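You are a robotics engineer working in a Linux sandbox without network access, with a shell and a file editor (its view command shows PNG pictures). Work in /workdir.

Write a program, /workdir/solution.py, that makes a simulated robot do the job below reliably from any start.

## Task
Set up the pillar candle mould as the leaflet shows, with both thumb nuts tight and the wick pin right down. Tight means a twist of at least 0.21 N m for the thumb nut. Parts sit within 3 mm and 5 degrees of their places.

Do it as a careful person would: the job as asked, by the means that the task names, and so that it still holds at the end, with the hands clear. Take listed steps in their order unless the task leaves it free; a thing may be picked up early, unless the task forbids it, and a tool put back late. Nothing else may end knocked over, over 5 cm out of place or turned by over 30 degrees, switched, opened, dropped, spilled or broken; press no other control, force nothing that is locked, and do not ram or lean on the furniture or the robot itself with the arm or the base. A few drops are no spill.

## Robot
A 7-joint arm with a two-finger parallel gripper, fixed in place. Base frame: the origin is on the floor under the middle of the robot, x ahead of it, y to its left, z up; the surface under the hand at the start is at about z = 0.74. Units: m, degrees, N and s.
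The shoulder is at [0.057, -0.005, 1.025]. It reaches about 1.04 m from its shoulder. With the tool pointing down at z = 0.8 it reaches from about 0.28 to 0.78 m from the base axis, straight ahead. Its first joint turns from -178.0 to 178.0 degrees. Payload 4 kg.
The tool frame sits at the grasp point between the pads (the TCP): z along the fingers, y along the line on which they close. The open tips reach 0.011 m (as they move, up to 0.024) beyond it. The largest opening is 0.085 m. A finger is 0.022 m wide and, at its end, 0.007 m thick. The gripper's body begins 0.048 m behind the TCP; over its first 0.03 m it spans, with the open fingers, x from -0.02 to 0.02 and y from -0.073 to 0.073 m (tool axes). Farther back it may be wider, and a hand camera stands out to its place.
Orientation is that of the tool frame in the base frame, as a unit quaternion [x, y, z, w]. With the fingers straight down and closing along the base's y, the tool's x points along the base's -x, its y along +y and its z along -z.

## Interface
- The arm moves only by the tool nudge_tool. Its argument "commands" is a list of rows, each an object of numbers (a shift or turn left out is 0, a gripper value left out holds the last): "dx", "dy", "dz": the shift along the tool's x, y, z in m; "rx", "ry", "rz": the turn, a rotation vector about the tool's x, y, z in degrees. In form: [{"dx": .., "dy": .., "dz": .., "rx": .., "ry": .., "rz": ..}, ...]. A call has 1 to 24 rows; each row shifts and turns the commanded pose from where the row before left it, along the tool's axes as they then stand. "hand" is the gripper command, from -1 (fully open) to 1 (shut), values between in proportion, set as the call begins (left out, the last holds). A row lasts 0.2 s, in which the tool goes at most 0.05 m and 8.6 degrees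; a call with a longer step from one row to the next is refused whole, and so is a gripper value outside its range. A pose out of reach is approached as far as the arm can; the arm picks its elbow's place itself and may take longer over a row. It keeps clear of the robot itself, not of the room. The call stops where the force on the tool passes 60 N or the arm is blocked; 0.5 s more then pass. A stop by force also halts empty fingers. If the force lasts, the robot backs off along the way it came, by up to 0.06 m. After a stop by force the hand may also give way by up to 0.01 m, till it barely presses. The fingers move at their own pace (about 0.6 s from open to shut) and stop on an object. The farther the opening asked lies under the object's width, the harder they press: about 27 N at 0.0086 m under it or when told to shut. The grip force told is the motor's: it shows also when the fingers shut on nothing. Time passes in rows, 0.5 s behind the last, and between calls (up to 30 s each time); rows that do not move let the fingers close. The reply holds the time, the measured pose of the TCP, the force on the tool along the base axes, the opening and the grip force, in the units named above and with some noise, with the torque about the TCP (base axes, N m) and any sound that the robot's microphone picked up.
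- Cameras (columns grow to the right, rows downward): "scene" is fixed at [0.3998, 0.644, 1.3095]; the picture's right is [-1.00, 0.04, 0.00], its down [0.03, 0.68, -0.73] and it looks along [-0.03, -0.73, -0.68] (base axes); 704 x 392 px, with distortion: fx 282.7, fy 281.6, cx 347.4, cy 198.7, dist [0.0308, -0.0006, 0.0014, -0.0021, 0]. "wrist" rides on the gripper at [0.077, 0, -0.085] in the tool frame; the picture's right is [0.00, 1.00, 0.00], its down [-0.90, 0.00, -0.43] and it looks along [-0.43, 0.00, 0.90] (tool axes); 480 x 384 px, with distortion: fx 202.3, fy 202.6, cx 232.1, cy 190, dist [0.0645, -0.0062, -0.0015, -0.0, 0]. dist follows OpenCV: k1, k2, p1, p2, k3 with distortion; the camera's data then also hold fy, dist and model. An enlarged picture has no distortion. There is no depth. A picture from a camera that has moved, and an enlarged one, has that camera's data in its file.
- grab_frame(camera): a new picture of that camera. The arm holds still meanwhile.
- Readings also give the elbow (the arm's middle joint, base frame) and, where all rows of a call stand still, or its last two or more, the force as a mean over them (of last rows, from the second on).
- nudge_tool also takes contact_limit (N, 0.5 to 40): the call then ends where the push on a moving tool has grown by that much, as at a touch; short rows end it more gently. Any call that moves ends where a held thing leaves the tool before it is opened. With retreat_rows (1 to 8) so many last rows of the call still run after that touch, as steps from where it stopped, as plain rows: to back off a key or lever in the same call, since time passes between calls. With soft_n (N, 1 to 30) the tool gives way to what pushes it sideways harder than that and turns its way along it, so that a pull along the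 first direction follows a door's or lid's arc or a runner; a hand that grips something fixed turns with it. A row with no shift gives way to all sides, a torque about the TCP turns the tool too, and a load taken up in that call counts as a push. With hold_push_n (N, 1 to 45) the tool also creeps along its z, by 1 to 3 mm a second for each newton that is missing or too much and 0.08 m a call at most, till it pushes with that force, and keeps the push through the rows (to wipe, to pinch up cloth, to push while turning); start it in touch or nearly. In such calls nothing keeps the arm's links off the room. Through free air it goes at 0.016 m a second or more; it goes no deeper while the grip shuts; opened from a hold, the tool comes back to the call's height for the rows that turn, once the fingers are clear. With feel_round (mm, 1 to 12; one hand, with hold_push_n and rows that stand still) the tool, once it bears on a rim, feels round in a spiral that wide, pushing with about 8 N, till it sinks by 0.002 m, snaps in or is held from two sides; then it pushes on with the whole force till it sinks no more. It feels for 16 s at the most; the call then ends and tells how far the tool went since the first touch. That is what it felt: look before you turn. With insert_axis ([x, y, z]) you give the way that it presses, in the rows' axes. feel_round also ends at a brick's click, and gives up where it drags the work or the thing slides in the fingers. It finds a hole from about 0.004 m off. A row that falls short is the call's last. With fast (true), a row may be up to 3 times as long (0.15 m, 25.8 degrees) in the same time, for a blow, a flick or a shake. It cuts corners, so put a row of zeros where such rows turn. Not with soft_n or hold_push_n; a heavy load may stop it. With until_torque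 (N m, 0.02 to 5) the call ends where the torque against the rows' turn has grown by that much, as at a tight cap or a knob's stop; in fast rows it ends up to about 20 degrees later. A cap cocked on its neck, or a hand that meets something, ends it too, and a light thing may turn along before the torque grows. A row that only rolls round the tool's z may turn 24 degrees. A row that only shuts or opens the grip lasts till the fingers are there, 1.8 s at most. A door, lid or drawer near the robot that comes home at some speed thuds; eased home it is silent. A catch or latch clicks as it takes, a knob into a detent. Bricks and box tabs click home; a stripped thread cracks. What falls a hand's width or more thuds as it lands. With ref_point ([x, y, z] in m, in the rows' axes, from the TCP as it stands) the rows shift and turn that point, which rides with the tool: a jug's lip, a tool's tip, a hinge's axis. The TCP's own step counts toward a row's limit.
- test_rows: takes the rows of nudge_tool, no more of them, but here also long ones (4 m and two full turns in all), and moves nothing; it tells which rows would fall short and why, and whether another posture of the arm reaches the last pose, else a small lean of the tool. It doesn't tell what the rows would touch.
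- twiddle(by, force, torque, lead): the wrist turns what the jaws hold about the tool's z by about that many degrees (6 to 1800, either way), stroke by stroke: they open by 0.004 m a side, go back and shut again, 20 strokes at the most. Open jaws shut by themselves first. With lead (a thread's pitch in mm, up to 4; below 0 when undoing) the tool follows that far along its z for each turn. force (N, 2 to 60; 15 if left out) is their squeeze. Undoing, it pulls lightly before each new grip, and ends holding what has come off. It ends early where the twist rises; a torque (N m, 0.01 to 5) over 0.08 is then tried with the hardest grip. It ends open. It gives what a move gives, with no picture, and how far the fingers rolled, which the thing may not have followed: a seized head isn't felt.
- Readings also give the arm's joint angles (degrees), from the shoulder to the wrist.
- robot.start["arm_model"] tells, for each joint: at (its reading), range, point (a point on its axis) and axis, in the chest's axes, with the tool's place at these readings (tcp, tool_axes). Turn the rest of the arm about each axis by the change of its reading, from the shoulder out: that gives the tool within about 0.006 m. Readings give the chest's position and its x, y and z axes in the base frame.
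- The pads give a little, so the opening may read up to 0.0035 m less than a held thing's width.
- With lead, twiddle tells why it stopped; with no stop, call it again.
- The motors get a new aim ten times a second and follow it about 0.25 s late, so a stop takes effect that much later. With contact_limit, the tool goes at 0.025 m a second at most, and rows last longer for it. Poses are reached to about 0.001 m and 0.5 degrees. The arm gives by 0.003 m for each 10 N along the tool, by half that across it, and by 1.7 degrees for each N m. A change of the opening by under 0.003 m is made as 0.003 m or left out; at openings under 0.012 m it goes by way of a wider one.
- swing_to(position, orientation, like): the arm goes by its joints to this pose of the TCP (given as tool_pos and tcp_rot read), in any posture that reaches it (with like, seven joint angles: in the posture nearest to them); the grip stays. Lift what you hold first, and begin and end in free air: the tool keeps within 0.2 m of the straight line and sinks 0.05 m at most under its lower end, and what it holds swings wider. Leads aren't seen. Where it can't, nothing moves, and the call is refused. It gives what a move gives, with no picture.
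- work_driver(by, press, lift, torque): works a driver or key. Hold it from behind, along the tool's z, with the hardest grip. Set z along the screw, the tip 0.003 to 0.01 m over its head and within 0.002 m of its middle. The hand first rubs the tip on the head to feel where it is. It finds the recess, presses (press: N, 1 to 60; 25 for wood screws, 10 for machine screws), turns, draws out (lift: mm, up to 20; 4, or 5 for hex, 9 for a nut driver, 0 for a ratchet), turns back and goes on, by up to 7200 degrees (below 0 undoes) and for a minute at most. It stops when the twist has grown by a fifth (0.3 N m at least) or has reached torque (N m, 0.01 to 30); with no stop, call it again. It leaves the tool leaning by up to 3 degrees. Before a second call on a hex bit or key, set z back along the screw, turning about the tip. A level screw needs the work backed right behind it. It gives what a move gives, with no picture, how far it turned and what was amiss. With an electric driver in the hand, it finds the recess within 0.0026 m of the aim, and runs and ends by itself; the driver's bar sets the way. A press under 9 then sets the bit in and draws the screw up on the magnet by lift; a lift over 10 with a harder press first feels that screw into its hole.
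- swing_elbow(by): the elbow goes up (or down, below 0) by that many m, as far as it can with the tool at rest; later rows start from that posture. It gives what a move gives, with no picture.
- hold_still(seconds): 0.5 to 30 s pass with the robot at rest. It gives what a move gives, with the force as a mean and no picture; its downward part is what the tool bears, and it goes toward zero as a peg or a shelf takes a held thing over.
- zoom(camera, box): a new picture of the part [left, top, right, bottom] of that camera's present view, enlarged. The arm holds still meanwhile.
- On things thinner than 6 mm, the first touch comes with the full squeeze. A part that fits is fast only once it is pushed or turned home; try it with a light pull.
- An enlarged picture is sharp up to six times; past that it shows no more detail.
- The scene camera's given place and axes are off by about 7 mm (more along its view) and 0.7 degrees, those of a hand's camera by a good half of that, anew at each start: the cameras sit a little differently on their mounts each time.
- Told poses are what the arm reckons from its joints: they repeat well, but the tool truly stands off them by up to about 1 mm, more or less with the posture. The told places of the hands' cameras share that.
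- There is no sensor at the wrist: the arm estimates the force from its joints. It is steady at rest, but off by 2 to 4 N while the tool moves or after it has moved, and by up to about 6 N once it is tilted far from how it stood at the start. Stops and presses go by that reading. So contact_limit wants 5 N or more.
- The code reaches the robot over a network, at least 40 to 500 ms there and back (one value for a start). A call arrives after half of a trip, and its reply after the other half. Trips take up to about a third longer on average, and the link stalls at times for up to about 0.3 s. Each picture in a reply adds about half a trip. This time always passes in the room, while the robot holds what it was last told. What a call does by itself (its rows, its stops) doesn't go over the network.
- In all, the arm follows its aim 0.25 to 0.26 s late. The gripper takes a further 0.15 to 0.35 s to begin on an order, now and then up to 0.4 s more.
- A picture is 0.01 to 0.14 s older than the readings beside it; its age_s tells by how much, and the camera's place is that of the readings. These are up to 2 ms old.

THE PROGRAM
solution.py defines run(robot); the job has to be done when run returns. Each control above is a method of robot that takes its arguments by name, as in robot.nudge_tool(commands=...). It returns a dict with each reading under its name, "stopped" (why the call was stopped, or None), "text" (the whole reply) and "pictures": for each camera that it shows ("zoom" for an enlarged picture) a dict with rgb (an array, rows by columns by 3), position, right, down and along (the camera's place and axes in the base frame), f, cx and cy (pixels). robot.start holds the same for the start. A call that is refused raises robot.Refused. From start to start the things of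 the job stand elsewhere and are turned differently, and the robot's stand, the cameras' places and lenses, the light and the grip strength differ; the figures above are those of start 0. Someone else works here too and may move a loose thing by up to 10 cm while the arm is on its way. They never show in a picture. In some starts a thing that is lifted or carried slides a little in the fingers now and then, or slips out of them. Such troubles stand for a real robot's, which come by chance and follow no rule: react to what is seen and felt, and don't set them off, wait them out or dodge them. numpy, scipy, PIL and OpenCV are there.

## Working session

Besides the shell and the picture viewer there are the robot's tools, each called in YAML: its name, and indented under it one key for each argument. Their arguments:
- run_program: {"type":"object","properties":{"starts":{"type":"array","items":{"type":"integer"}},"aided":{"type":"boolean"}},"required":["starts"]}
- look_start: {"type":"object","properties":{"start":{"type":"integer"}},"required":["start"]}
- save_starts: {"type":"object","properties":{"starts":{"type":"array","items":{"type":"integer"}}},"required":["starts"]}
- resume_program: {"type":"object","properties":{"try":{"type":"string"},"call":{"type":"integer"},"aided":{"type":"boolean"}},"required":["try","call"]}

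Start 0 reads:
time_s: 0.0
tool_pos: [0.4904, 0.0542, 1.0622]
tcp_rot: [0.0, 1.0, 0.0, 0.0]
force: [0.0, 0.0, 0.0]
torque: [0.0, 0.0, 0.0]
gripper_width: 0.0853
finger_force: 0.0
joint angles: [-31.2, 28.5, -62.2, 81.5, 25.1, 84.9, 149.8]
elbow: [0.223, -0.109, 1.3971]
chest position: [0.0, -0.0, 1.0247]
chest axes: [[1.0, -0.0002, 0.0], [0.0002, 1.0, 0.0], [0.0, 0.0, 1.0]]
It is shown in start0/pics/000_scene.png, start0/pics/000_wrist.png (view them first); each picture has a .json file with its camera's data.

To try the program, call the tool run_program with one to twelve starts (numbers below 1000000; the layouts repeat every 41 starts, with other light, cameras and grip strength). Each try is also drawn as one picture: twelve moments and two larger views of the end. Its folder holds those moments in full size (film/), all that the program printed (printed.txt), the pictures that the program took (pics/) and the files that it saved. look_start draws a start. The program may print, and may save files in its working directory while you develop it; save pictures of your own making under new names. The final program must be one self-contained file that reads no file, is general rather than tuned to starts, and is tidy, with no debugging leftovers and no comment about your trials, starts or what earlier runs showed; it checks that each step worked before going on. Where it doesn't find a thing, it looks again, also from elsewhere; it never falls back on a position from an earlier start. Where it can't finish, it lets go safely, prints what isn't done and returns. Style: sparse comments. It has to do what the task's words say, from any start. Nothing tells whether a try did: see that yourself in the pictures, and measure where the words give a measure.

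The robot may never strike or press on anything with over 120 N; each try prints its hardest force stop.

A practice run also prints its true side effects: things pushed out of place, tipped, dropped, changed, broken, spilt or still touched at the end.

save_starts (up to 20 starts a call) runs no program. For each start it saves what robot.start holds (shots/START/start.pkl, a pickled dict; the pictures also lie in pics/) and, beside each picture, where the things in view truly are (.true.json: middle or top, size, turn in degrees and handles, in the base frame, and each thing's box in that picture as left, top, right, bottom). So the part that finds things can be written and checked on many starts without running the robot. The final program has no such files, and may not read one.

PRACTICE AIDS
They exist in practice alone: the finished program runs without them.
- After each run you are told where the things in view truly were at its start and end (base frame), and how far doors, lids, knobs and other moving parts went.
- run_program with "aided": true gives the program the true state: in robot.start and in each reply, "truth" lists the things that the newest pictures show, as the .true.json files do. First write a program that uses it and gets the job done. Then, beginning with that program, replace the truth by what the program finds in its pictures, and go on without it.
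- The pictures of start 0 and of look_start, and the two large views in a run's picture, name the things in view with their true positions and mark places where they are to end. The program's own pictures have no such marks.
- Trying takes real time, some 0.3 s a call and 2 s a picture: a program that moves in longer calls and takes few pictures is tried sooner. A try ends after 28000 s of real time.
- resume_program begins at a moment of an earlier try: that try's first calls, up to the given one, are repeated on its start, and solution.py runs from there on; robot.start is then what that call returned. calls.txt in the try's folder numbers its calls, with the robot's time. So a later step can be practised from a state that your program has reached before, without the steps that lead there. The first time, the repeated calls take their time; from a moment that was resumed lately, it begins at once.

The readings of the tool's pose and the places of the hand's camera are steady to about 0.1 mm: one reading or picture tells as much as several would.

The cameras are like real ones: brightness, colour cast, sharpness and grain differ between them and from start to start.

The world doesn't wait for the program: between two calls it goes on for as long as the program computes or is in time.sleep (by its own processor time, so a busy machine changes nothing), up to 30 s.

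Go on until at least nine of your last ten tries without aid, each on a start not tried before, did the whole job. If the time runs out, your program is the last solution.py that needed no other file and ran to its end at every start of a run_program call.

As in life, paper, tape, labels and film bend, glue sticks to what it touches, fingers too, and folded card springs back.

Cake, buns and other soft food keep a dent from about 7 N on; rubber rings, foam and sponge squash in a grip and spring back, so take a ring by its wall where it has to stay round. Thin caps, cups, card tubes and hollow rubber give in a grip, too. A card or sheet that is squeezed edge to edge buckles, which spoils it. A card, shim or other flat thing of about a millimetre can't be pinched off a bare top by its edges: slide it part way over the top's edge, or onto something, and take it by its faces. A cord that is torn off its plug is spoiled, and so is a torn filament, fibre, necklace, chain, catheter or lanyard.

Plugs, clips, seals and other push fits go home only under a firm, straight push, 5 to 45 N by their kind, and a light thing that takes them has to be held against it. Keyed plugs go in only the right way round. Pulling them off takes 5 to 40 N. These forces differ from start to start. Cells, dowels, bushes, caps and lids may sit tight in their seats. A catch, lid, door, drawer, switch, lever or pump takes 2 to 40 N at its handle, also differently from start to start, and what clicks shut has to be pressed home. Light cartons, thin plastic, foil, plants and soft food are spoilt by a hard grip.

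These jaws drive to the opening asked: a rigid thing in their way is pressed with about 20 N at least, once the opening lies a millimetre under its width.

```bash
cd /workdir; ls -laR . | head -50; cat start0/pics/*.json; nproc; free -g; python3 -c "import cv2, scipy, numpy; print(cv2.__version__, scipy.__version__, numpy.__version__)"
```

```text
.:
total 16
drwxr-xr-x  4 agent agent 4096 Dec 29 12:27 .
drwxr-xr-x 22 root  root  4096 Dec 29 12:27 ..
drwxr-xr-x  2 agent agent 4096 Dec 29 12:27 pics
drwxr-xr-x  3 agent agent 4096 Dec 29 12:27 start0

./pics:
total 8
drwxr-xr-x 2 agent agent 4096 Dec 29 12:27 .
drwxr-xr-x 4 agent agent 4096 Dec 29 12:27 ..

./start0:
total 12
drwxr-xr-x 3 agent agent 4096 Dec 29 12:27 .
drwxr-xr-x 4 agent agent 4096 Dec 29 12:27 ..
drwxr-xr-x 2 agent agent 4096 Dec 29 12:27 pics

./start0/pics:
total 776
drwxr-xr-x 2 agent agent   4096 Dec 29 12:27 .
drwxr-xr-x 3 agent agent   4096 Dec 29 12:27 ..
-rw-r--r-- 1 agent agent    273 Jan  1  1970 000_scene.json
-rw-r--r-- 1 agent agent 474044 Jan  1  1970 000_scene.png
-rw-r--r-- 1 agent agent    272 Jan  1  1970 000_wrist.json
-rw-r--r-- 1 agent agent 300636 Jan  1  1970 000_wrist.png
{"position": [0.3998, 0.644, 1.3095], "right": [-0.9991, 0.0425, 0.0], "down": [0.029, 0.681, -0.7317], "along": [-0.0311, -0.731, -0.6816], "f": 282.7, "cx": 347.4, "cy": 198.7, "fy": 281.6, "dist": [0.0308, -0.0006, 0.0014, -0.0021, 0], "model": "radial", "age_s": 0.089}{"position": [0.4132, 0.0538, 1.1461], "right": [-0.0005, 1.0, 0.0001], "down": [0.9026, 0.0005, 0.4305], "along": [0.4305, 0.0004, -0.9026], "f": 202.3, "cx": 232.1, "cy": 190.0, "fy": 202.6, "dist": [0.0645, -0.0062, -0.0015, -0.0, 0], "model": "radial", "age_s": 0.075}2
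               total        used        free      shared  buff/cache   available
Mem:               3           0           3           0           0           3
Swap:              0           0           0
4.12.0 1.16.1 2.3.5
```

View /workdir/start0/pics/000_scene.png

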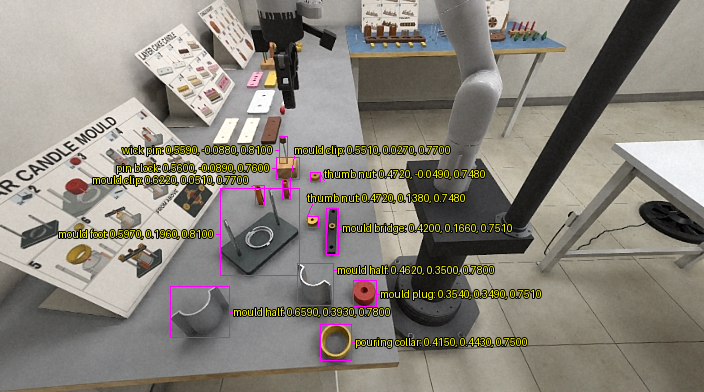

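View /workdir/start0/pics/000_wrist.png

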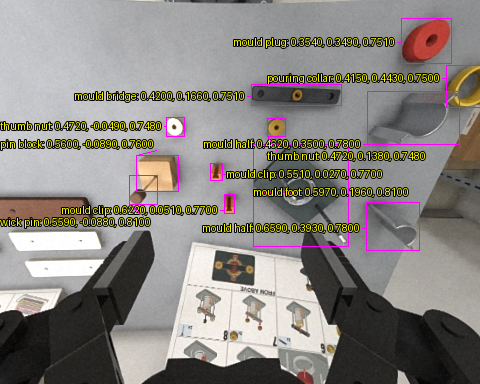

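save_starts:
  starts: [0,1,2,3,4,5,6,7,8,9,10,11,12,13,14,15,16,17,18,19]

```text
shots/0: start.pkl, pics/000_scene.true.json, pics/000_wrist.true.json
shots/1: start.pkl, pics/000_scene.true.json, pics/000_wrist.true.json
shots/2: start.pkl, pics/000_scene.true.json, pics/000_wrist.true.json
shots/3: start.pkl, pics/000_scene.true.json, pics/000_wrist.true.json
shots/4: start.pkl, pics/000_scene.true.json, pics/000_wrist.true.json
shots/5: start.pkl, pics/000_scene.true.json, pics/000_wrist.true.json
shots/6: start.pkl, pics/000_scene.true.json, pics/000_wrist.true.json
shots/7: start.pkl, pics/000_scene.true.json, pics/000_wrist.true.json
shots/8: start.pkl, pics/000_scene.true.json, pics/000_wrist.true.json
shots/9: start.pkl, pics/000_scene.true.json, pics/000_wrist.true.json
shots/10: start.pkl, pics/000_scene.true.json, pics/000_wrist.true.json
shots/11: start.pkl, pics/000_scene.true.json, pics/000_wrist.true.json
shots/12: start.pkl, pics/000_scene.true.json, pics/000_wrist.true.json
shots/13: start.pkl, pics/000_scene.true.json, pics/000_wrist.true.json
shots/14: start.pkl, pics/000_scene.true.json, pics/000_wrist.true.json
shots/15: start.pkl, pics/000_scene.true.json, pics/000_wrist.true.json
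shots/16: start.pkl, pics/000_scene.true.json, pics/000_wrist.true.json
shots/17: start.pkl, pics/000_scene.true.json, pics/000_wrist.true.json
shots/18: start.pkl, pics/000_scene.true.json, pics/000_wrist.true.json
shots/19: start.pkl, pics/000_scene.true.json, pics/000_wrist.true.json
```

look_start:
  start: 1

```text
time_s: 0.0
tool_pos: [0.4859, -0.2431, 1.039]
tcp_rot: [0.001, 1.0, -0.001, 0.0]
force: [0.0, 0.0, 0.0]
torque: [0.0, 0.0, 0.0]
gripper_width: 0.0851
finger_force: 0.1
joint angles: [-7.3, 27.8, 37.5, 75.9, -16.6, 81.7, -136.2]
elbow: [0.2569, -0.0319, 1.3949]
chest position: [0.0002, -0.0001, 1.0247]
chest axes: [[1.0, -0.0002, 0.0], [0.0002, 1.0, 0.0], [0.0, 0.0, 1.0]]
pictures: runs/002_start1/pics/000_scene.png, runs/002_start1/pics/000_wrist.png
```

```bash
cd /workdir; ls -R shots/0 runs; cat shots/0/pics/000_scene.true.json; echo; cat shots/0/pics/000_wrist.true.json; python3 -c "
import pickle
d=pickle.load(open('shots/0/start.pkl','rb'))
for k,v in d.items():
    if k=='pictures':
        for c,p in v.items(): print(c,{a:(b if a!='rgb' else b.shape) for a,b in p.items()})
    else: print(k,repr(v))
"
```

```text
runs:
002_start1

runs/002_start1:
pics

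runs/002_start1/pics:
000_scene.json
000_scene.png
000_wrist.json
000_wrist.png

shots/0:
pics
start.pkl

shots/0/pics:
000_scene.json
000_scene.png
000_scene.true.json
000_wrist.json
000_wrist.png
000_wrist.true.json
{"time_s": 0.0, "things": [{"name": "mould foot", "centre": [0.597, 0.196, 0.81], "size": [0.16, 0.11, 0.14], "yaw": -130.0, "tilt": 0, "foot_top_z": [0.74, 0.88], "box": [220, 188, 299, 275]}, {"name": "mould plug", "centre": [0.354, 0.349, 0.751], "size": [0.048, 0.048, 0.022], "yaw": -43.0, "tilt": 0, "foot_top_z": [0.74, 0.762], "box": [353, 280, 376, 306]}, {"name": "mould half", "centre": [0.659, 0.393, 0.78], "size": [0.028, 0.084, 0.08], "yaw": 132.0, "tilt": 0, "foot_top_z": [0.74, 0.82], "box": [170, 286, 229, 337]}, {"name": "mould clip", "centre": [0.622, 0.051, 0.77], "size": [0.018, 0.013, 0.06], "yaw": -87.0, "tilt": 0, "foot_top_z": [0.74, 0.8], "box": [255, 185, 264, 205]}, {"name": "mould half", "centre": [0.462, 0.35, 0.78], "size": [0.028, 0.084, 0.08], "yaw": 52.0, "tilt": 0, "foot_top_z": [0.74, 0.82], "box": [297, 263, 333, 305]}, {"name": "mould clip", "centre": [0.551, 0.027, 0.77], "size": [0.018, 0.013, 0.06], "yaw": -93.0, "tilt": 0, "foot_top_z": [0.74, 0.8], "box": [282, 179, 290, 199]}, {"name": "pouring collar", "centre": [0.415, 0.443, 0.75], "size": [0.057, 0.057, 0.021], "yaw": -93.0, "tilt": 0, "foot_top_z": [0.74, 0.761], "box": [320, 324, 351, 360]}, {"name": "mould bridge", "centre": [0.42, 0.166, 0.751], "size": [0.15, 0.022, 0.022], "yaw": -93.0, "tilt": 0, "foot_top_z": [0.74, 0.762], "box": [326, 208, 338, 254]}, {"name": "wick pin", "centre": [0.559, -0.088, 0.81], "size": [0.018, 0.018, 0.128], "yaw": -90.0, "tilt": 1, "foot_top_z": [0.746, 0.875], "box": [279, 136, 287, 163]}, {"name": "thumb nut", "centre": [0.472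, 0.138, 0.748], "size": [0.03, 0.029, 0.017], "yaw": 96.0, "tilt": 0, "foot_top_z": [0.74, 0.757], "box": [307, 216, 318, 227]}, {"name": "thumb nut", "centre": [0.472, -0.049, 0.748], "size": [0.03, 0.029, 0.017], "yaw": -117.0, "tilt": 0, "foot_top_z": [0.74, 0.757], "box": [310, 172, 320, 181]}, {"name": "pin block", "centre": [0.56, -0.089, 0.76], "size": [0.06, 0.06, 0.04], "yaw": -90.0, "tilt": 0, "foot_top_z": [0.74, 0.78], "box": [276, 157, 299, 179]}]}
{"time_s": 0.0, "things": [{"name": "mould foot", "centre": [0.597, 0.196, 0.81], "size": [0.16, 0.11, 0.14], "yaw": -130.0, "tilt": 0, "foot_top_z": [0.74, 0.88], "box": [253, 144, 348, 246]}, {"name": "mould plug", "centre": [0.354, 0.349, 0.751], "size": [0.048, 0.048, 0.022], "yaw": -43.0, "tilt": 0, "foot_top_z": [0.74, 0.762], "box": [401, 18, 451, 63]}, {"name": "mould half", "centre": [0.659, 0.393, 0.78], "size": [0.028, 0.084, 0.08], "yaw": 132.0, "tilt": 0, "foot_top_z": [0.74, 0.82], "box": [366, 202, 419, 250]}, {"name": "mould clip", "centre": [0.622, 0.051, 0.77], "size": [0.018, 0.013, 0.06], "yaw": -87.0, "tilt": 0, "foot_top_z": [0.74, 0.8], "box": [224, 194, 234, 213]}, {"name": "mould half", "centre": [0.462, 0.35, 0.78], "size": [0.028, 0.084, 0.08], "yaw": 52.0, "tilt": 0, "foot_top_z": [0.74, 0.82], "box": [367, 91, 459, 144]}, {"name": "mould clip", "centre": [0.551, 0.027, 0.77], "size": [0.018, 0.013, 0.06], "yaw": -93.0, "tilt": 0, "foot_top_z": [0.74, 0.8], "box": [210, 163, 222, 180]}, {"name": "pouring collar", "centre": [0.415, 0.443, 0.75], "size": [0.057, 0.057, 0.021], "yaw": -93.0, "tilt": 0, "foot_top_z": [0.74, 0.761], "box": [446, 65, 487, 107]}, {"name": "mould bridge", "centre": [0.42, 0.166, 0.751], "size": [0.15, 0.022, 0.022], "yaw": -93.0, "tilt": 0, "foot_top_z": [0.74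, 0.762], "box": [251, 84, 341, 105]}, {"name": "wick pin", "centre": [0.559, -0.088, 0.81], "size": [0.018, 0.018, 0.128], "yaw": -90.0, "tilt": 1, "foot_top_z": [0.746, 0.875], "box": [129, 175, 157, 204]}, {"name": "thumb nut", "centre": [0.472, 0.138, 0.748], "size": [0.03, 0.029, 0.017], "yaw": 96.0, "tilt": 0, "foot_top_z": [0.74, 0.757], "box": [267, 118, 285, 136]}, {"name": "thumb nut", "centre": [0.472, -0.049, 0.748], "size": [0.03, 0.029, 0.017], "yaw": -117.0, "tilt": 0, "foot_top_z": [0.74, 0.757], "box": [166, 117, 184, 136]}, {"name": "pin block", "centre": [0.56, -0.089, 0.76], "size": [0.06, 0.06, 0.04], "yaw": -90.0, "tilt": 0, "foot_top_z": [0.74, 0.78], "box": [136, 155, 178, 191]}]}stopped None
text 'time_s: 0.0\ntool_pos: [0.4904, 0.0542, 1.0622]\ntcp_rot: [0.0, 1.0, 0.0, 0.0]\nforce: [0.0, 0.0, 0.0]\ntorque: [0.0, 0.0, 0.0]\ngripper_width: 0.0853\nfinger_force: 0.0\njoint angles: [-31.2, 28.5, -62.2, 81.5, 25.1, 84.9, 149.8]\nelbow: [0.223, -0.109, 1.3971]\nchest position: [0.0, -0.0, 1.0247]\nchest axes: [[1.0, -0.0002, 0.0], [0.0002, 1.0, 0.0], [0.0, 0.0, 1.0]]'
time_s 0.0
tool_pos [0.4904, 0.0542, 1.0622]
tcp_rot [0.0, 1.0, 0.0, 0.0]
force [0.0, 0.0, 0.0]
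torque [0.0, 0.0, 0.0]
gripper_width 0.0853
finger_force 0.0
joint angles [-31.2, 28.5, -62.2, 81.5, 25.1, 84.9, 149.8]
elbow [0.223, -0.109, 1.3971]
chest position [0.0, -0.0, 1.0247]
chest axes [[1.0, -0.0002, 0.0], [0.0002, 1.0, 0.0], [0.0, 0.0, 1.0]]
scene {'position': array([0.3998, 0.644 , 1.3095]), 'right': array([-0.9991,  0.0425,  0.    ]), 'down': array([ 0.029 ,  0.681 , -0.7317]), 'along': array([-0.0311, -0.731 , -0.6816]), 'f': 282.7, 'cx': 347.4, 'cy': 198.7, 'fy': 281.6, 'dist': array([ 0.0308, -0.0006,  0.0014, -0.0021,  0.    ]), 'model': 'radial', 'age_s': 0.089, 'rgb': (392, 704, 3)}
wrist {'position': array([0.4132, 0.0538, 1.1461]), 'right': array([-5.e-04,  1.e+00,  1.e-04]), 'down': array([9.026e-01, 5.000e-04, 4.305e-01]), 'along': array([ 4.305e-01,  4.000e-04, -9.026e-01]), 'f': 202.3, 'cx': 232.1, 'cy': 190.0, 'fy': 202.6, 'dist': array([ 0.0645, -0.0062, -0.0015, -0.    ,  0.    ]), 'model': 'radial', 'age_s': 0.075, 'rgb': (384, 480, 3)}
arm_model {'at': [-31.19, 28.51, -62.22, 81.48, 25.08, 84.87, 149.77], 'range': [[-175.0, 175.0], [-126.0, 126.0], [-175.0, 175.0], [2.0, 145.0], [-175.0, 175.0], [-117.0, 117.0], [-175.0, 175.0]], 'point': [[0.06, 0.0, -0.1284], [0.0572, -0.0046, 0.0], [0.1398, -0.0621, 0.1849], [0.223, -0.109, 0.3724], [0.3996, 0.0008, 0.3564], [0.4906, 0.0541, 0.3469], [0.4904, 0.0543, 0.1794]], 'axis': [[0.0, 0.0, 1.0], [0.5179, 0.8554, 0.0], [-0.4083, 0.2472, -0.8787], [-0.4237, 0.8013, 0.4223], [-0.8601, -0.5021, 0.0899], [-0.5041, 0.8636, 0.0002], [0.0005, 0.0001, 1.0]], 'slides': [False, False, False, False, False, False, False], 'tcp': [0.4904, 0.0543, 0.0374], 'tool_axes': [[-1.0, -0.0008, 0.0005], [-0.0008, 1.0, -0.0001], [-0.0005, -0.0001, -1.0]]}
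```

View /workdir/runs/002_start1/pics/000_scene.png

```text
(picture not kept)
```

```bash
cd /workdir; mkdir -p dev; cat > dev/mont.py <<'E'
import pickle,cv2,numpy as np,json
for g in range(0,20,6):
    ims=[]
    for s in range(g,min(g+6,20)):
        d=pickle.load(open(f'shots/{s}/start.pkl','rb'))
        im=d['pictures']['scene']['rgb'][:,:,::-1].copy()
        im=cv2.resize(im,(704,392))
        cv2.putText(im,str(s),(5,20),0,0.7,(0,0,255),2)
        ims.append(im)
    while len(ims)<6: ims.append(np.zeros_like(ims[0]))
    cv2.imwrite(f'dev/m{g}.png',np.vstack([np.hstack(ims[i:i+2]) for i in (0,2,4)]))
for s in range(20):
    d=pickle.load(open(f'shots/{s}/start.pkl','rb'))
    p=d['pictures']['scene'];w=d['pictures']['wrist']
    print(s,d['tool_pos'],d['tcp_rot'],p['position'],p['along'],p['f'],p['rgb'].shape,w['f'],w['cx'],w['cy'],w['rgb'].shape,w['dist'])
    t={}
    for c in('scene','wrist'):
        for th in json.load(open(f'shots/{s}/pics/000_{c}.true.json'))['things']:
            t[(th['name'],tuple(th['centre']))]=th
    if s<6:
      for k,th in sorted(t.items()): print('   ',th['name'],th['centre'],th['size'],th['yaw'],th['foot_top_z'])
E
python3 dev/mont.py
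```

```text
0 [0.4904, 0.0542, 1.0622] [0.0, 1.0, 0.0, 0.0] [0.3998 0.644  1.3095] [-0.0311 -0.731  -0.6816] 282.7 (392, 704, 3) 202.3 232.1 190.0 (384, 480, 3) [ 0.0645 -0.0062 -0.0015 -0.      0.    ]
    mould bridge [0.42, 0.166, 0.751] [0.15, 0.022, 0.022] -93.0 [0.74, 0.762]
    mould clip [0.551, 0.027, 0.77] [0.018, 0.013, 0.06] -93.0 [0.74, 0.8]
    mould clip [0.622, 0.051, 0.77] [0.018, 0.013, 0.06] -87.0 [0.74, 0.8]
    mould foot [0.597, 0.196, 0.81] [0.16, 0.11, 0.14] -130.0 [0.74, 0.88]
    mould half [0.462, 0.35, 0.78] [0.028, 0.084, 0.08] 52.0 [0.74, 0.82]
    mould half [0.659, 0.393, 0.78] [0.028, 0.084, 0.08] 132.0 [0.74, 0.82]
    mould plug [0.354, 0.349, 0.751] [0.048, 0.048, 0.022] -43.0 [0.74, 0.762]
    pin block [0.56, -0.089, 0.76] [0.06, 0.06, 0.04] -90.0 [0.74, 0.78]
    pouring collar [0.415, 0.443, 0.75] [0.057, 0.057, 0.021] -93.0 [0.74, 0.761]
    thumb nut [0.472, -0.049, 0.748] [0.03, 0.029, 0.017] -117.0 [0.74, 0.757]
    thumb nut [0.472, 0.138, 0.748] [0.03, 0.029, 0.017] 96.0 [0.74, 0.757]
    wick pin [0.559, -0.088, 0.81] [0.018, 0.018, 0.128] -90.0 [0.746, 0.875]
1 [0.4859, -0.2431, 1.039] [0.001, 1.0, -0.001, 0.0] [0.3972 0.6458 1.4686] [-0.351  -0.5215 -0.7777] 296.5 (392, 704, 3) 202.3 232.1 190.0 (384, 480, 3) [ 0.0645 -0.0062 -0.0015 -0.      0.    ]
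    brown wax layer [0.65, -0.4, 0.748] [0.186, 0.052, 0.016] -90.0 [0.74, 0.756]
    cream wax layer [0.735, -0.4, 0.746] [0.186, 0.052, 0.012] -90.0 [0.74, 0.752]
    mould bridge [0.424, 0.155, 0.751] [0.15, 0.022, 0.022] -94.0 [0.74, 0.762]
    mould clip [0.532, 0.006, 0.77] [0.018, 0.013, 0.06] -97.0 [0.74, 0.8]
    mould clip [0.589, -0.076, 0.77] [0.018, 0.013, 0.06] -72.0 [0.74, 0.8]
    mould foot [0.546, 0.119, 0.81] [0.16, 0.11, 0.14] -13.0 [0.74, 0.88]
    mould half [0.495, 0.359, 0.78] [0.028, 0.084, 0.08] -69.0 [0.74, 0.82]
    mould half [0.5, 0.274, 0.78] [0.028, 0.084, 0.08] 106.0 [0.74, 0.82]
    mould plug [0.385, 0.36, 0.751] [0.048, 0.048, 0.022] 35.0 [0.74, 0.762]
    pin block [0.682, -0.129, 0.76] [0.06, 0.06, 0.04] -104.0 [0.74, 0.78]
    pouring collar [0.358, 0.15, 0.75] [0.057, 0.057, 0.021] 85.0 [0.74, 0.761]
    thumb nut [0.341, -0.016, 0.748] [0.03, 0.029, 0.017] 27.0 [0.74, 0.757]
    thumb nut [0.539, -0.047, 0.748] [0.03, 0.029, 0.017] -132.0 [0.74, 0.757]
    wick pin [0.682, -0.127, 0.81] [0.018, 0.018, 0.128] -104.0 [0.746, 0.875]
2 [0.3579, 0.2466, 1.0718] [0.0, 1.0, 0.0, 0.001] [ 0.0477 -0.6427  1.472 ] [-0.2841  0.8889 -0.3593] 209.7 (392, 704, 3) 202.3 232.1 190.0 (384, 480, 3) [ 0.0645 -0.0062 -0.0015 -0.      0.    ]
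    mould bridge [0.42, 0.157, 0.751] [0.15, 0.022, 0.022] -98.0 [0.74, 0.762]
    mould clip [0.514, -0.088, 0.77] [0.018, 0.013, 0.06] -107.0 [0.74, 0.8]
    mould clip [0.665, 0.018, 0.77] [0.018, 0.013, 0.06] -118.0 [0.74, 0.8]
    mould foot [0.516, 0.15, 0.81] [0.16, 0.11, 0.14] -87.0 [0.74, 0.88]
    mould half [0.41, 0.295, 0.78] [0.028, 0.084, 0.08] 141.0 [0.74, 0.82]
    mould half [0.544, 0.395, 0.78] [0.028, 0.084, 0.08] 141.0 [0.74, 0.82]
    mould plug [0.623, 0.113, 0.751] [0.048, 0.048, 0.022] 66.0 [0.74, 0.762]
    pin block [0.519, 0.009, 0.76] [0.06, 0.06, 0.04] -91.0 [0.74, 0.78]
    pouring collar [0.626, 0.279, 0.75] [0.057, 0.057, 0.021] -100.0 [0.74, 0.761]
    thumb nut [0.362, 0.024, 0.748] [0.03, 0.029, 0.017] 119.0 [0.74, 0.757]
    thumb nut [0.438, -0.061, 0.748] [0.03, 0.029, 0.017] -25.0 [0.74, 0.757]
    wick pin [0.518, 0.01, 0.81] [0.018, 0.018, 0.128] -91.0 [0.746, 0.875]
3 [0.3144, 0.3353, 1.0375] [0.001, 1.0, 0.0, 0.0] [ 0.3956 -0.498   1.4684] [-0.5411  0.2444 -0.8047] 209.7 (392, 704, 3) 202.3 232.1 190.0 (384, 480, 3) [ 0.0645 -0.0062 -0.0015 -0.      0.    ]
    mould bridge [0.42, 0.25, 0.751] [0.15, 0.022, 0.022] -90.0 [0.74, 0.762]
    mould clip [0.563, 0.094, 0.77] [0.018, 0.013, 0.06] -113.0 [0.74, 0.8]
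    mould clip [0.694, 0.238, 0.77] [0.018, 0.013, 0.06] -66.0 [0.74, 0.8]
    mould foot [0.508, 0.269, 0.81] [0.16, 0.11, 0.14] -88.0 [0.74, 0.88]
    mould half [0.342, 0.326, 0.78] [0.028, 0.084, 0.08] 84.0 [0.74, 0.82]
    mould half [0.653, 0.101, 0.78] [0.028, 0.084, 0.08] -75.0 [0.74, 0.82]
    mould plug [0.637, 0.364, 0.751] [0.048, 0.048, 0.022] 158.0 [0.74, 0.762]
    pouring collar [0.493, 0.432, 0.75] [0.057, 0.057, 0.021] 26.0 [0.74, 0.761]
    thumb nut [0.389, 0.108, 0.748] [0.03, 0.029, 0.017] 34.0 [0.74, 0.757]
    thumb nut [0.446, 0.051, 0.748] [0.03, 0.029, 0.017] 30.0 [0.74, 0.757]
    wick pin [0.524, 0.006, 0.81] [0.018, 0.018, 0.128] -92.0 [0.746, 0.875]
4 [0.4582, 0.2346, 1.1184] [0.0, 1.0, 0.0, 0.001] [ 0.4012 -0.4933  1.4704] [ 0.1448  0.8147 -0.5615] 241.2 (392, 704, 3) 202.3 232.1 190.0 (384, 480, 3) [ 0.0645 -0.0062 -0.0015 -0.      0.    ]
    mould bridge [0.472, 0.061, 0.751] [0.15, 0.022, 0.022] -58.0 [0.74, 0.762]
    mould clip [0.657, -0.106, 0.77] [0.018, 0.013, 0.06] -60.0 [0.74, 0.8]
    mould clip [0.659, -0.052, 0.77] [0.018, 0.013, 0.06] -126.0 [0.74, 0.8]
    mould foot [0.723, 0.071, 0.81] [0.16, 0.11, 0.14] 138.0 [0.74, 0.88]
    mould half [0.471, 0.181, 0.78] [0.028, 0.084, 0.08] -62.0 [0.74, 0.82]
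    mould half [0.84, 0.236, 0.78] [0.028, 0.084, 0.08] -42.0 [0.74, 0.82]
    mould plug [0.538, 0.273, 0.751] [0.048, 0.048, 0.022] -60.0 [0.74, 0.762]
    pouring collar [0.631, 0.211, 0.75] [0.057, 0.057, 0.021] -94.0 [0.74, 0.761]
    thumb nut [0.515, -0.153, 0.748] [0.03, 0.029, 0.017] -14.0 [0.74, 0.757]
    thumb nut [0.585, -0.053, 0.748] [0.03, 0.029, 0.017] -140.0 [0.74, 0.757]
    wick pin [0.644, -0.234, 0.81] [0.018, 0.018, 0.128] -125.0 [0.746, 0.875]
5 [0.4597, -0.0131, 1.1179] [0.0, 1.0, 0.0, 0.001] [0.0562 0.4979 1.3103] [ 0.7707 -0.2593 -0.5821] 313.3 (392, 704, 3) 202.3 232.1 190.0 (384, 480, 3) [ 0.0645 -0.0062 -0.0015 -0.      0.    ]
    mould bridge [0.328, 0.244, 0.751] [0.15, 0.022, 0.022] -108.0 [0.74, 0.762]
    mould clip [0.411, -0.003, 0.77] [0.018, 0.013, 0.06] -100.0 [0.74, 0.8]
    mould clip [0.542, 0.07, 0.77] [0.018, 0.013, 0.06] -81.0 [0.74, 0.8]
    mould foot [0.473, 0.226, 0.81] [0.16, 0.11, 0.14] -87.0 [0.74, 0.88]
    mould half [0.614, 0.099, 0.78] [0.028, 0.084, 0.08] 111.0 [0.74, 0.82]
    mould half [0.626, 0.409, 0.78] [0.028, 0.084, 0.08] 36.0 [0.74, 0.82]
    mould plug [0.603, 0.32, 0.751] [0.048, 0.048, 0.022] 96.0 [0.74, 0.762]
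    pin block [0.49, -0.117, 0.76] [0.06, 0.06, 0.04] -101.0 [0.74, 0.78]
    pouring collar [0.48, 0.368, 0.75] [0.057, 0.057, 0.021] -76.0 [0.74, 0.761]
    thumb nut [0.39, 0.05, 0.748] [0.03, 0.029, 0.017] 119.0 [0.74, 0.757]
    thumb nut [0.469, 0.03, 0.748] [0.03, 0.029, 0.017] -120.0 [0.74, 0.757]
    wick pin [0.489, -0.115, 0.81] [0.018, 0.018, 0.128] -101.0 [0.746, 0.875]
6 [0.4244, 0.3395, 1.0667] [0.0, 1.0, 0.0, 0.0] [ 0.4043 -0.6459  1.4694] [ 0.5258  0.4999 -0.6882] 257.8 (392, 704, 3) 202.3 232.1 190.0 (384, 480, 3) [ 0.0645 -0.0062 -0.0015 -0.      0.    ]
7 [0.2634, 0.2688, 1.1159] [0.0, 1.0, 0.001, 0.0] [0.2187 0.6452 1.4686] [-0.1655 -0.5945 -0.7869] 288.7 (392, 704, 3) 202.3 232.1 190.0 (384, 480, 3) [ 0.0645 -0.0062 -0.0015 -0.      0.    ]
8 [0.5078, -0.1936, 1.013] [0.0, 1.0, 0.0, 0.0] [0.2242 0.4966 1.4689] [ 0.5231 -0.4154 -0.7442] 326.7 (392, 704, 3) 202.3 232.1 190.0 (384, 480, 3) [ 0.0645 -0.0062 -0.0015 -0.      0.    ]
9 [0.2208, 0.305, 1.1204] [0.001, 1.0, 0.0, 0.0] [ 0.0564 -0.4958  1.3121] [ 0.7825  0.5143 -0.3508] 293.2 (392, 704, 3) 202.3 232.1 190.0 (384, 480, 3) [ 0.0645 -0.0062 -0.0015 -0.      0.    ]
10 [0.1604, 0.4635, 1.0363] [0.0, 1.0, -0.001, 0.0] [0.2211 0.6456 1.3082] [ 0.1364 -0.5412 -0.8297] 245.3 (392, 704, 3) 202.3 232.1 190.0 (384, 480, 3) [ 0.0645 -0.0062 -0.0015 -0.      0.    ]
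11 [0.2865, 0.2444, 1.1181] [0.0, 1.0, 0.002, 0.0] [ 0.4017 -0.4938  1.31  ] [ 0.2051  0.7684 -0.6062] 281.5 (392, 704, 3) 202.3 232.1 190.0 (384, 480, 3) [ 0.0645 -0.0062 -0.0015 -0.      0.    ]
12 [0.2241, 0.3029, 1.1206] [0.0, 1.0, 0.0, 0.001] [0.3982 0.6457 1.4683] [-0.2235 -0.5274 -0.8197] 318.4 (392, 704, 3) 202.3 232.1 190.0 (384, 480, 3) [ 0.0645 -0.0062 -0.0015 -0.      0.    ]
13 [0.2449, 0.3563, 1.0949] [-0.002, 1.0, -0.001, 0.001] [ 0.0553 -0.4946  1.3118] [ 0.6426  0.6534 -0.4002] 289.4 (392, 704, 3) 202.3 232.1 190.0 (384, 480, 3) [ 0.0645 -0.0062 -0.0015 -0.      0.    ]
14 [0.4584, 0.0376, 1.0981] [0.001, 1.0, 0.0, 0.0] [0.2205 0.4949 1.4687] [ 0.067  -0.6228 -0.7795] 261.4 (392, 704, 3) 202.3 232.1 190.0 (384, 480, 3) [ 0.0645 -0.0062 -0.0015 -0.      0.    ]
15 [0.4692, 0.0314, 1.1107] [0.001, 1.0, 0.0, 0.001] [0.0573 0.649  1.3116] [ 0.8994 -0.1188 -0.4208] 214.8 (392, 704, 3) 202.3 232.1 190.0 (384, 480, 3) [ 0.0645 -0.0062 -0.0015 -0.      0.    ]
16 [0.4145, -0.1992, 1.0762] [0.0, 1.0, 0.0, 0.0] [0.0517 0.4935 1.3103] [ 0.2123 -0.7882 -0.5776] 290.9 (392, 704, 3) 202.3 232.1 190.0 (384, 480, 3) [ 0.0645 -0.0062 -0.0015 -0.      0.    ]
17 [0.4593, 0.023, 1.0285] [0.001, 1.0, 0.0, 0.0] [0.2233 0.4966 1.4683] [ 0.4044 -0.4208 -0.812 ] 291.0 (392, 704, 3) 202.3 232.1 190.0 (384, 480, 3) [ 0.0645 -0.0062 -0.0015 -0.      0.    ]
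18 [0.448, 0.101, 1.1206] [0.001, 1.0, 0.0, -0.001] [0.0556 0.4949 1.3119] [ 0.6833 -0.6235 -0.3801] 242.6 (392, 704, 3) 202.3 232.1 190.0 (384, 480, 3) [ 0.0645 -0.0062 -0.0015 -0.      0.    ]
19 [0.4655, -0.2805, 1.0213] [0.0, 1.0, 0.0, 0.0] [0.0541 0.6461 1.4691] [ 0.5048 -0.4791 -0.7181] 295.4 (392, 704, 3) 202.3 232.1 190.0 (384, 480, 3) [ 0.0645 -0.0062 -0.0015 -0.      0.    ]
```

View /workdir/dev/m0.png

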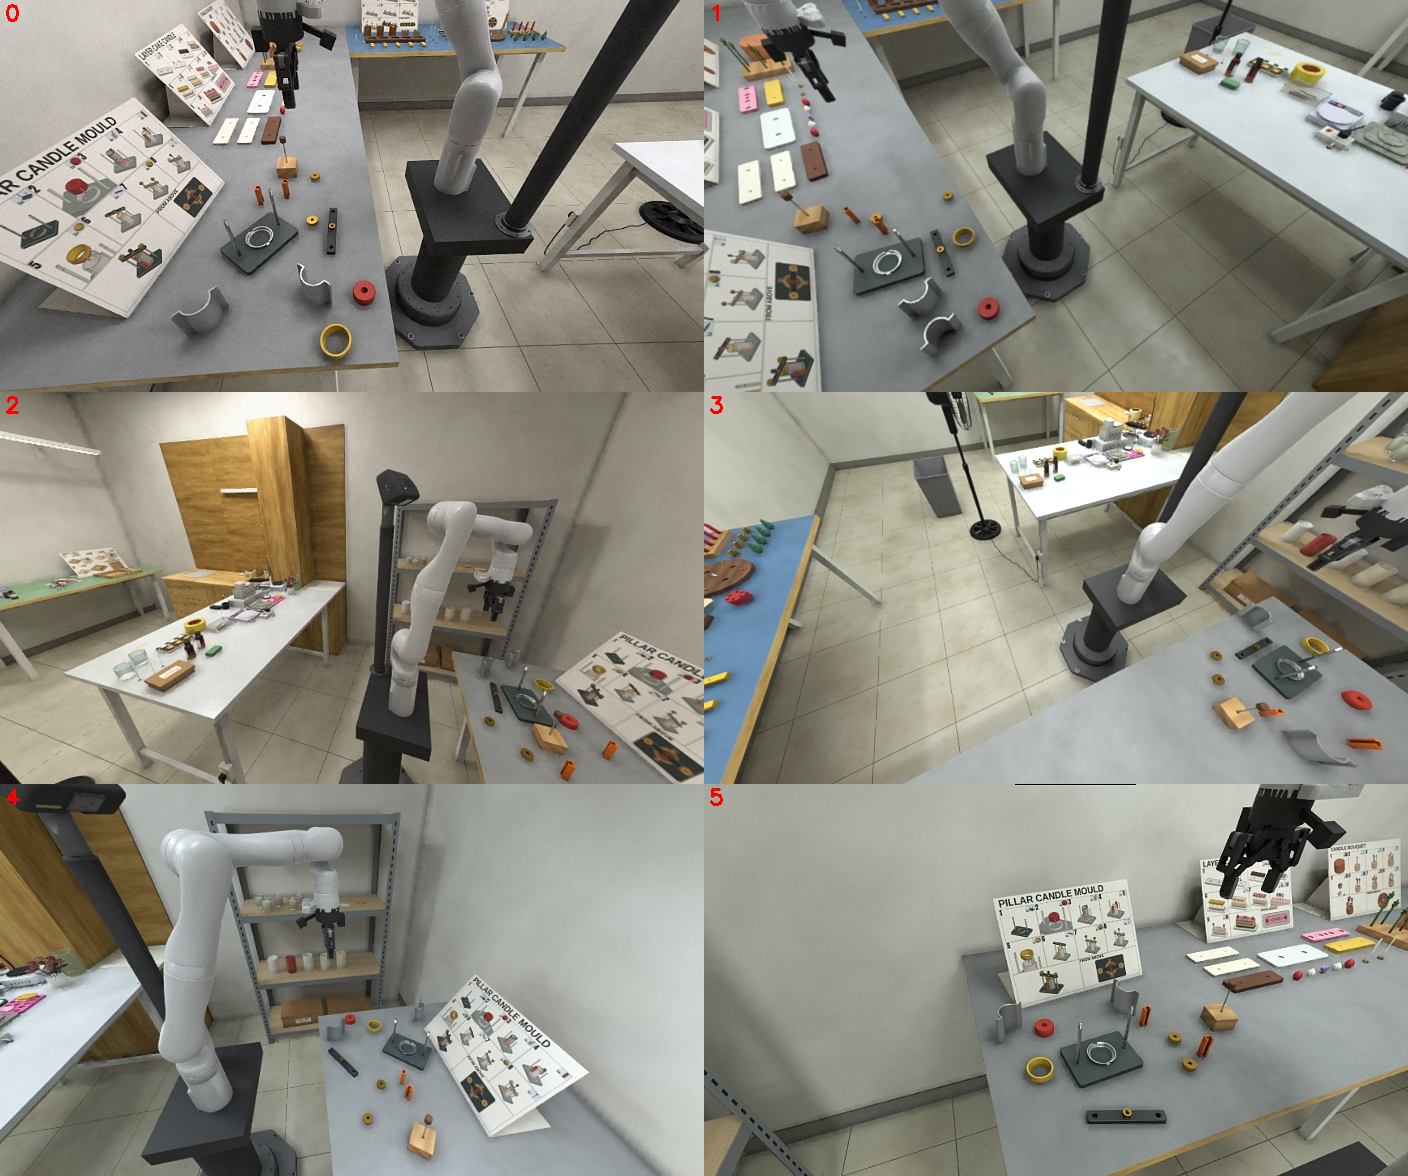

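```bash
cd /workdir; cat > dev/base.py <<'E'
import numpy as np, cv2, pickle, json
from scipy.spatial.transform import Rotation as Rot

def down(yaw=0.0, pitch=0.0):
    """yaw 0: camera on the robot's side. pitch>0: fingers lean away from the camera side"""
    return (Rot.from_euler('z', yaw, degrees=True)*Rot.from_euler('y', -pitch, degrees=True)).as_matrix() @ np.diag([-1.,1,-1])

class Arm:
    def __init__(s, robot):
        s.r=robot; s.take(robot.start); s.p=s.pm.copy(); s.R=s.Rm.copy(); s.n=0
    def take(s, rep):
        s.rep=rep
        if 'tool_pos' in rep:
            s.pm=np.array(rep['tool_pos']); s.Rm=Rot.from_quat(rep['tcp_rot']).as_matrix()
        return rep
    def rows(s,p,R,step=0.045,turn=8.0,p0=None,R0=None):
        p0=s.p if p0 is None else p0; R0=s.R if R0 is None else R0
        rv=Rot.from_matrix(R0.T@R).as_rotvec()
        n=int(max(1,np.ceil(np.linalg.norm(p-p0)/step),np.ceil(np.degrees(np.linalg.norm(rv))/turn)))
        out=[]
        for i in range(n):
            Ri=R0@Rot.from_rotvec(rv*i/n).as_matrix()
            d=Ri.T@(p-p0)/n; r=np.degrees(rv)/n
            out.append(dict(zip(('dx','dy','dz','rx','ry','rz'),map(float,(*d,*r)))))
        return out
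    def go(s,p,R=None,step=0.045,**kw):
        p=np.array(p,float); R=s.R if R is None else R
        rows=s.rows(p,R,step)
        for i in range(0,len(rows),24):
            rep=s.take(s.r.nudge_tool(commands=rows[i:i+24],**kw))
            if rep['stopped']: break
        s.p,s.R=p,R
        print('go',p.round(4),'err',((s.pm-p)*1000).round(1),np.degrees(Rot.from_matrix(R.T@s.Rm).as_rotvec()).round(2),rep['stopped'],rep['force'],rep['time_s'],list(rep.get('pictures',{})))
        return rep
    def snap(s,name,box=None,cam='wrist'):
        rep=s.r.zoom(camera=cam,box=box) if box is not None else s.r.grab_frame(camera=cam)
        pic=rep['pictures']['zoom' if box is not None else cam]
        pic=dict(pic); pic['tool_pos']=s.pm; pic['tool_R']=s.Rm
        pickle.dump(pic,open(name+'.pkl','wb')); cv2.imwrite(name+'.png',pic['rgb'][:,:,::-1])
        return rep
E
cat dev/base.py > solution.py; cat >> solution.py <<'E'
def run(robot):
    a=Arm(robot)
    rep=a.go([0.68,0.21,1.08],down(0,20))
    print(rep['text']); print(rep.keys())
    rep=a.snap('l0'); print(rep['text']); print(rep.keys())
    for i,b in enumerate([[60,20,240,164],[220,20,400,164],[60,130,240,274],[220,130,400,274]]):
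        rep=a.snap(f'lz{i}',b)
    print(rep['text']); print({k:v for k,v in rep['pictures']['zoom'].items() if k!='rgb'},rep['pictures']['zoom']['rgb'].shape)
E
```

```text
(no output)
```

run_program:
  starts: [0]

```text
start 0: the program ran to its end; ended at 2 s after 6 calls; force stops 0; side effects: none; picture: runs/003_start0/film.png
truly, at the start (base frame, m): mould foot middle [0.597, 0.196, 0.81], turned -130.0 degrees; mould plug middle [0.354, 0.349, 0.751], turned -43.0 degrees; mould half middle [0.659, 0.393, 0.78], turned 132.0 degrees; mould clip middle [0.622, 0.051, 0.77], turned -87.0 degrees; mould half middle [0.462, 0.35, 0.78], turned 52.0 degrees; mould clip middle [0.551, 0.027, 0.77], turned -93.0 degrees; pouring collar middle [0.415, 0.443, 0.75], turned -93.0 degrees; mould bridge middle [0.42, 0.166, 0.751], turned -93.0 degrees; wick pin middle [0.559, -0.088, 0.81], turned -90.0 degrees; thumb nut middle [0.472, 0.138, 0.748], turned 96.0 degrees; thumb nut middle [0.472, -0.049, 0.748], turned -117.0 degrees; pin block middle [0.56, -0.089, 0.76], turned -90.0 degrees
truly, at the end (base frame, m): mould foot middle [0.597, 0.196, 0.81], turned -130.0 degrees; mould plug middle [0.354, 0.349, 0.751], turned -43.0 degrees; mould half middle [0.659, 0.393, 0.78], turned 132.0 degrees; mould clip middle [0.622, 0.051, 0.77], turned -87.0 degrees; mould half middle [0.462, 0.35, 0.78], turned 52.0 degrees; mould clip middle [0.551, 0.027, 0.77], turned -93.0 degrees; pouring collar middle [0.415, 0.443, 0.75], turned -93.0 degrees; mould bridge middle [0.42, 0.166, 0.751], turned -93.0 degrees; wick pin middle [0.559, -0.088, 0.81], turned -90.0 degrees; thumb nut middle [0.472, 0.138, 0.748], turned 96.0 degrees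; thumb nut middle [0.472, -0.049, 0.748], turned -117.0 degrees; leaflet middle [0.881, 0.148, 0.873], turned -101.0 degrees
go [0.68 0.21 1.08] err [-0.3  0.8 -0.5] [0.13 0.19 0.09] None [0.1, 0.0, 1.2] 1.9 []
time_s: 1.9
tool_pos: [0.6797, 0.2108, 1.0795]
tcp_rot: [0.001, 0.985, -0.001, 0.172]
force: [0.1, 0.0, 1.2]
torque: [0.14, 0.07, -0.2]
gripper_width: 0.0853
finger_force: 0.0
joint angles: [2.4, 42.5, -50.0, 53.3, 44.3, 80.3, 138.9]
elbow: [0.341, 0.0039, 1.3392]
joints allow a turn about the tool's z of: [340.0, -40.0]
chest position: [0.0, -0.0, 1.0247]
chest axes: [[1.0, 0.0001, 0.0], [-0.0001, 1.0, 0.0], [0.0, 0.0, 1.0]]
dict_keys(['stopped', 'text', 'time_s', 'tool_pos', 'tcp_rot', 'force', 'torque', 'gripper_width', 'finger_force', 'joint angles', 'elbow', "joints allow a turn about the tool's z of", 'chest position', 'chest axes', 'pictures'])
taken
dict_keys(['stopped', 'text', 'taken', 'pictures'])
2.69 times; it has an f, cx and cy of its own
{'position': array([0.5781, 0.2104, 1.1326]), 'right': array([0.002, 1.   , 0.   ]), 'down': array([ 0.701 , -0.0014,  0.7132]), 'along': array([ 0.7132, -0.0013, -0.701 ]), 'f': 544.6, 'cx': 38.7, 'cy': 160.1, 'age_s': 0.065} (384, 480, 3)
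```

```bash
cd /workdir; ls runs/003_start0 runs/003_start0/*/; cat runs/003_start0/calls.txt; cd runs/003_start0; python3 -c "
import cv2,numpy as np,glob
f=lambda n:cv2.imread(glob.glob('**/'+n+'.png',recursive=True)[0])
cv2.imwrite('../../dev/v.png',np.vstack([np.hstack([f('lz0'),f('lz1'),f('l0')]),np.hstack([f('lz2'),f('lz3'),f('l0')*0])]))"
```

```text
runs/003_start0:
calls.txt
film
film.png
l0.pkl
l0.png
lz0.pkl
lz0.png
lz1.pkl
lz1.png
lz2.pkl
lz2.png
lz3.pkl
lz3.png
pics
printed.txt
solution.py

runs/003_start0/film/:
00_0s.png
01_0s.png
02_0s.png
03_0s.png
04_0s.png
05_0s.png
06_2s.png
07_2s.png
08_2s.png
09_2s.png
10_2s.png
11_2s.png

runs/003_start0/pics/:
000_scene.json
000_scene.png
000_wrist.json
000_wrist.png
002_wrist.json
002_wrist.png
003_zoom.json
003_zoom.png
004_zoom.json
004_zoom.png
005_zoom.json
005_zoom.png
006_zoom.json
006_zoom.png
1 1.9 s nudge_tool
2 1.9 s grab_frame
3 2.0 s zoom
4 2.1 s zoom
5 2.2 s zoom
6 2.3 s zoom
```

View /workdir/dev/v.png

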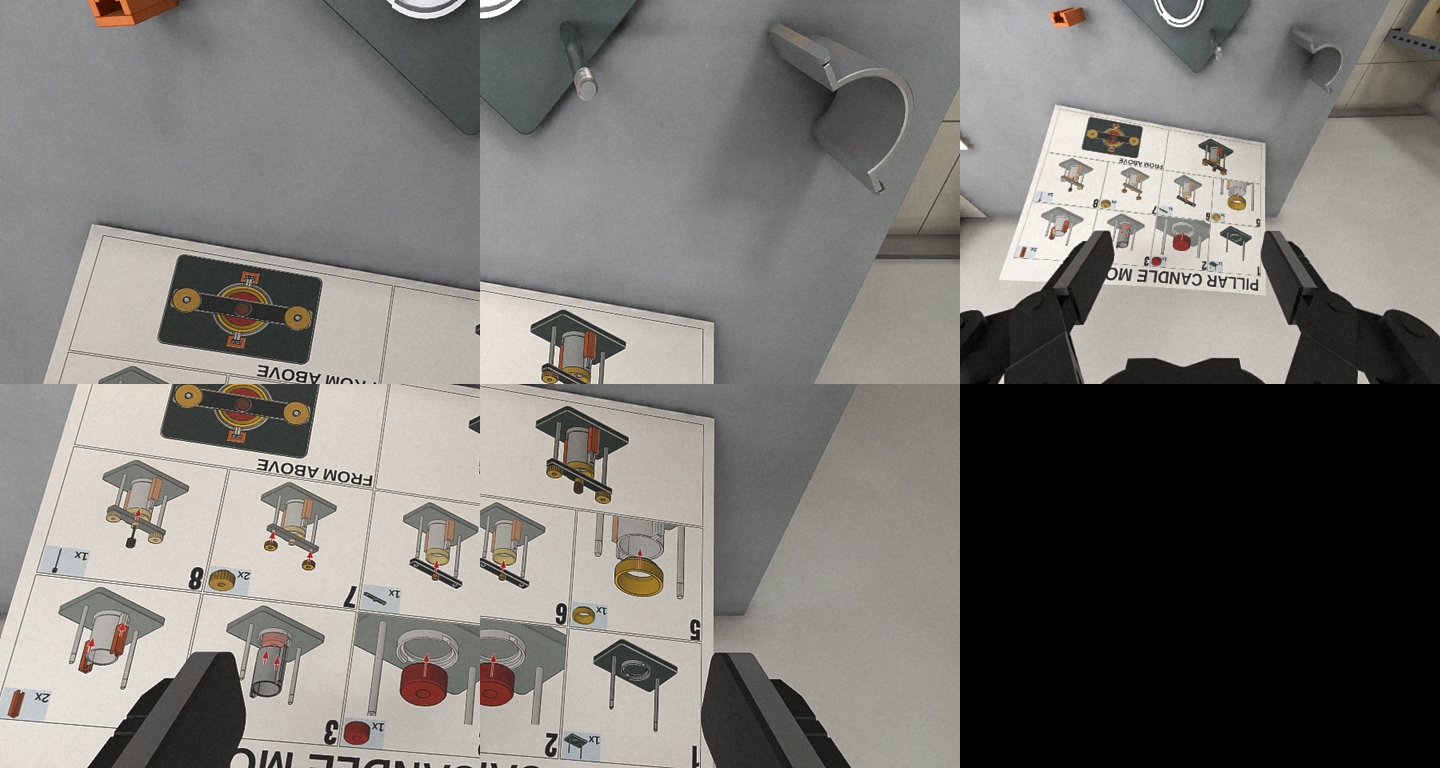

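```bash
cd /workdir; cat >> dev/base.py <<'E'
CAM=np.array([0.077,0,-0.085])
def proj(pic,P):
    d=np.atleast_2d(P)-pic['position']
    x=d@pic['right']/(d@pic['along']); y=d@pic['down']/(d@pic['along'])
    if 'dist' in pic and pic['dist'] is not None:
        k1,k2,p1,p2,k3=pic['dist']; r2=x*x+y*y; g=1+k1*r2+k2*r2**2+k3*r2**3
        x,y=x*g+2*p1*x*y+p2*(r2+2*x*x), y*g+p1*(r2+2*y*y)+2*p2*x*y
    return np.stack([pic['f']*x+pic['cx'],pic.get('fy',pic['f'])*y+pic['cy']],-1)
def zoomat(a,name,P,mag=6):
    w=a.r.start['pictures']['wrist']; R0=Rot.from_quat(a.r.start['tcp_rot']).as_matrix(); p0=np.array(a.r.start['tool_pos'])
    T=a.Rm@R0.T
    c=dict(w); c['position']=a.pm+T@(w['position']-p0)
    for k in('right','down','along'): c[k]=T@w[k]
    u,v=proj(c,np.array(P))[0]; hw,hh=240/mag,192/mag
    u=np.clip(u,hw,480-hw); v=np.clip(v,hh,384-hh)
    return a.snap(name,[int(u-hw),int(v-hh),int(u+hw),int(v+hh)])
E
cat dev/base.py > solution.py; cat >> solution.py <<'E'
def run(robot):
    a=Arm(robot)
    a.go([0.68,0.21,1.08],down(0,20))
    for i,(u,v) in enumerate([(275,240),(222,238),(163,232),(100,225),(278,195),(228,192),(175,186),(110,180),(255,155),(152,138)]):
        a.snap(f'lz{i}',[u-40,v-32,u+40,v+32])
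    T={'foot':[0.597,0.196,0.755],'plug':[0.354,0.349,0.751],'half':[0.462,0.35,0.80],'clip':[0.551,0.027,0.79],'collar':[0.415,0.443,0.75],'bridge':[0.42,0.166,0.751],'pin':[0.559,-0.088,0.82],'nut':[0.472,-0.049,0.748]}
    for n,P in T.items():
        P=np.array(P)
        for k,(off,yaw) in enumerate([(0.077,0),(-0.05,0),(0.03,70),(-0.03,-60)]):
            R=down(yaw)
            p=np.array([P[0],P[1],0.92])-R@np.array([off,0,0])
            a.go([a.p[0],a.p[1],0.92]); a.go(p,R)
            a.snap(f'{n}{k}')
            zoomat(a,f'{n}{k}z',P,3 if n in('foot','bridge','half','pin') else 6)
E
```

```text
(no output)
```

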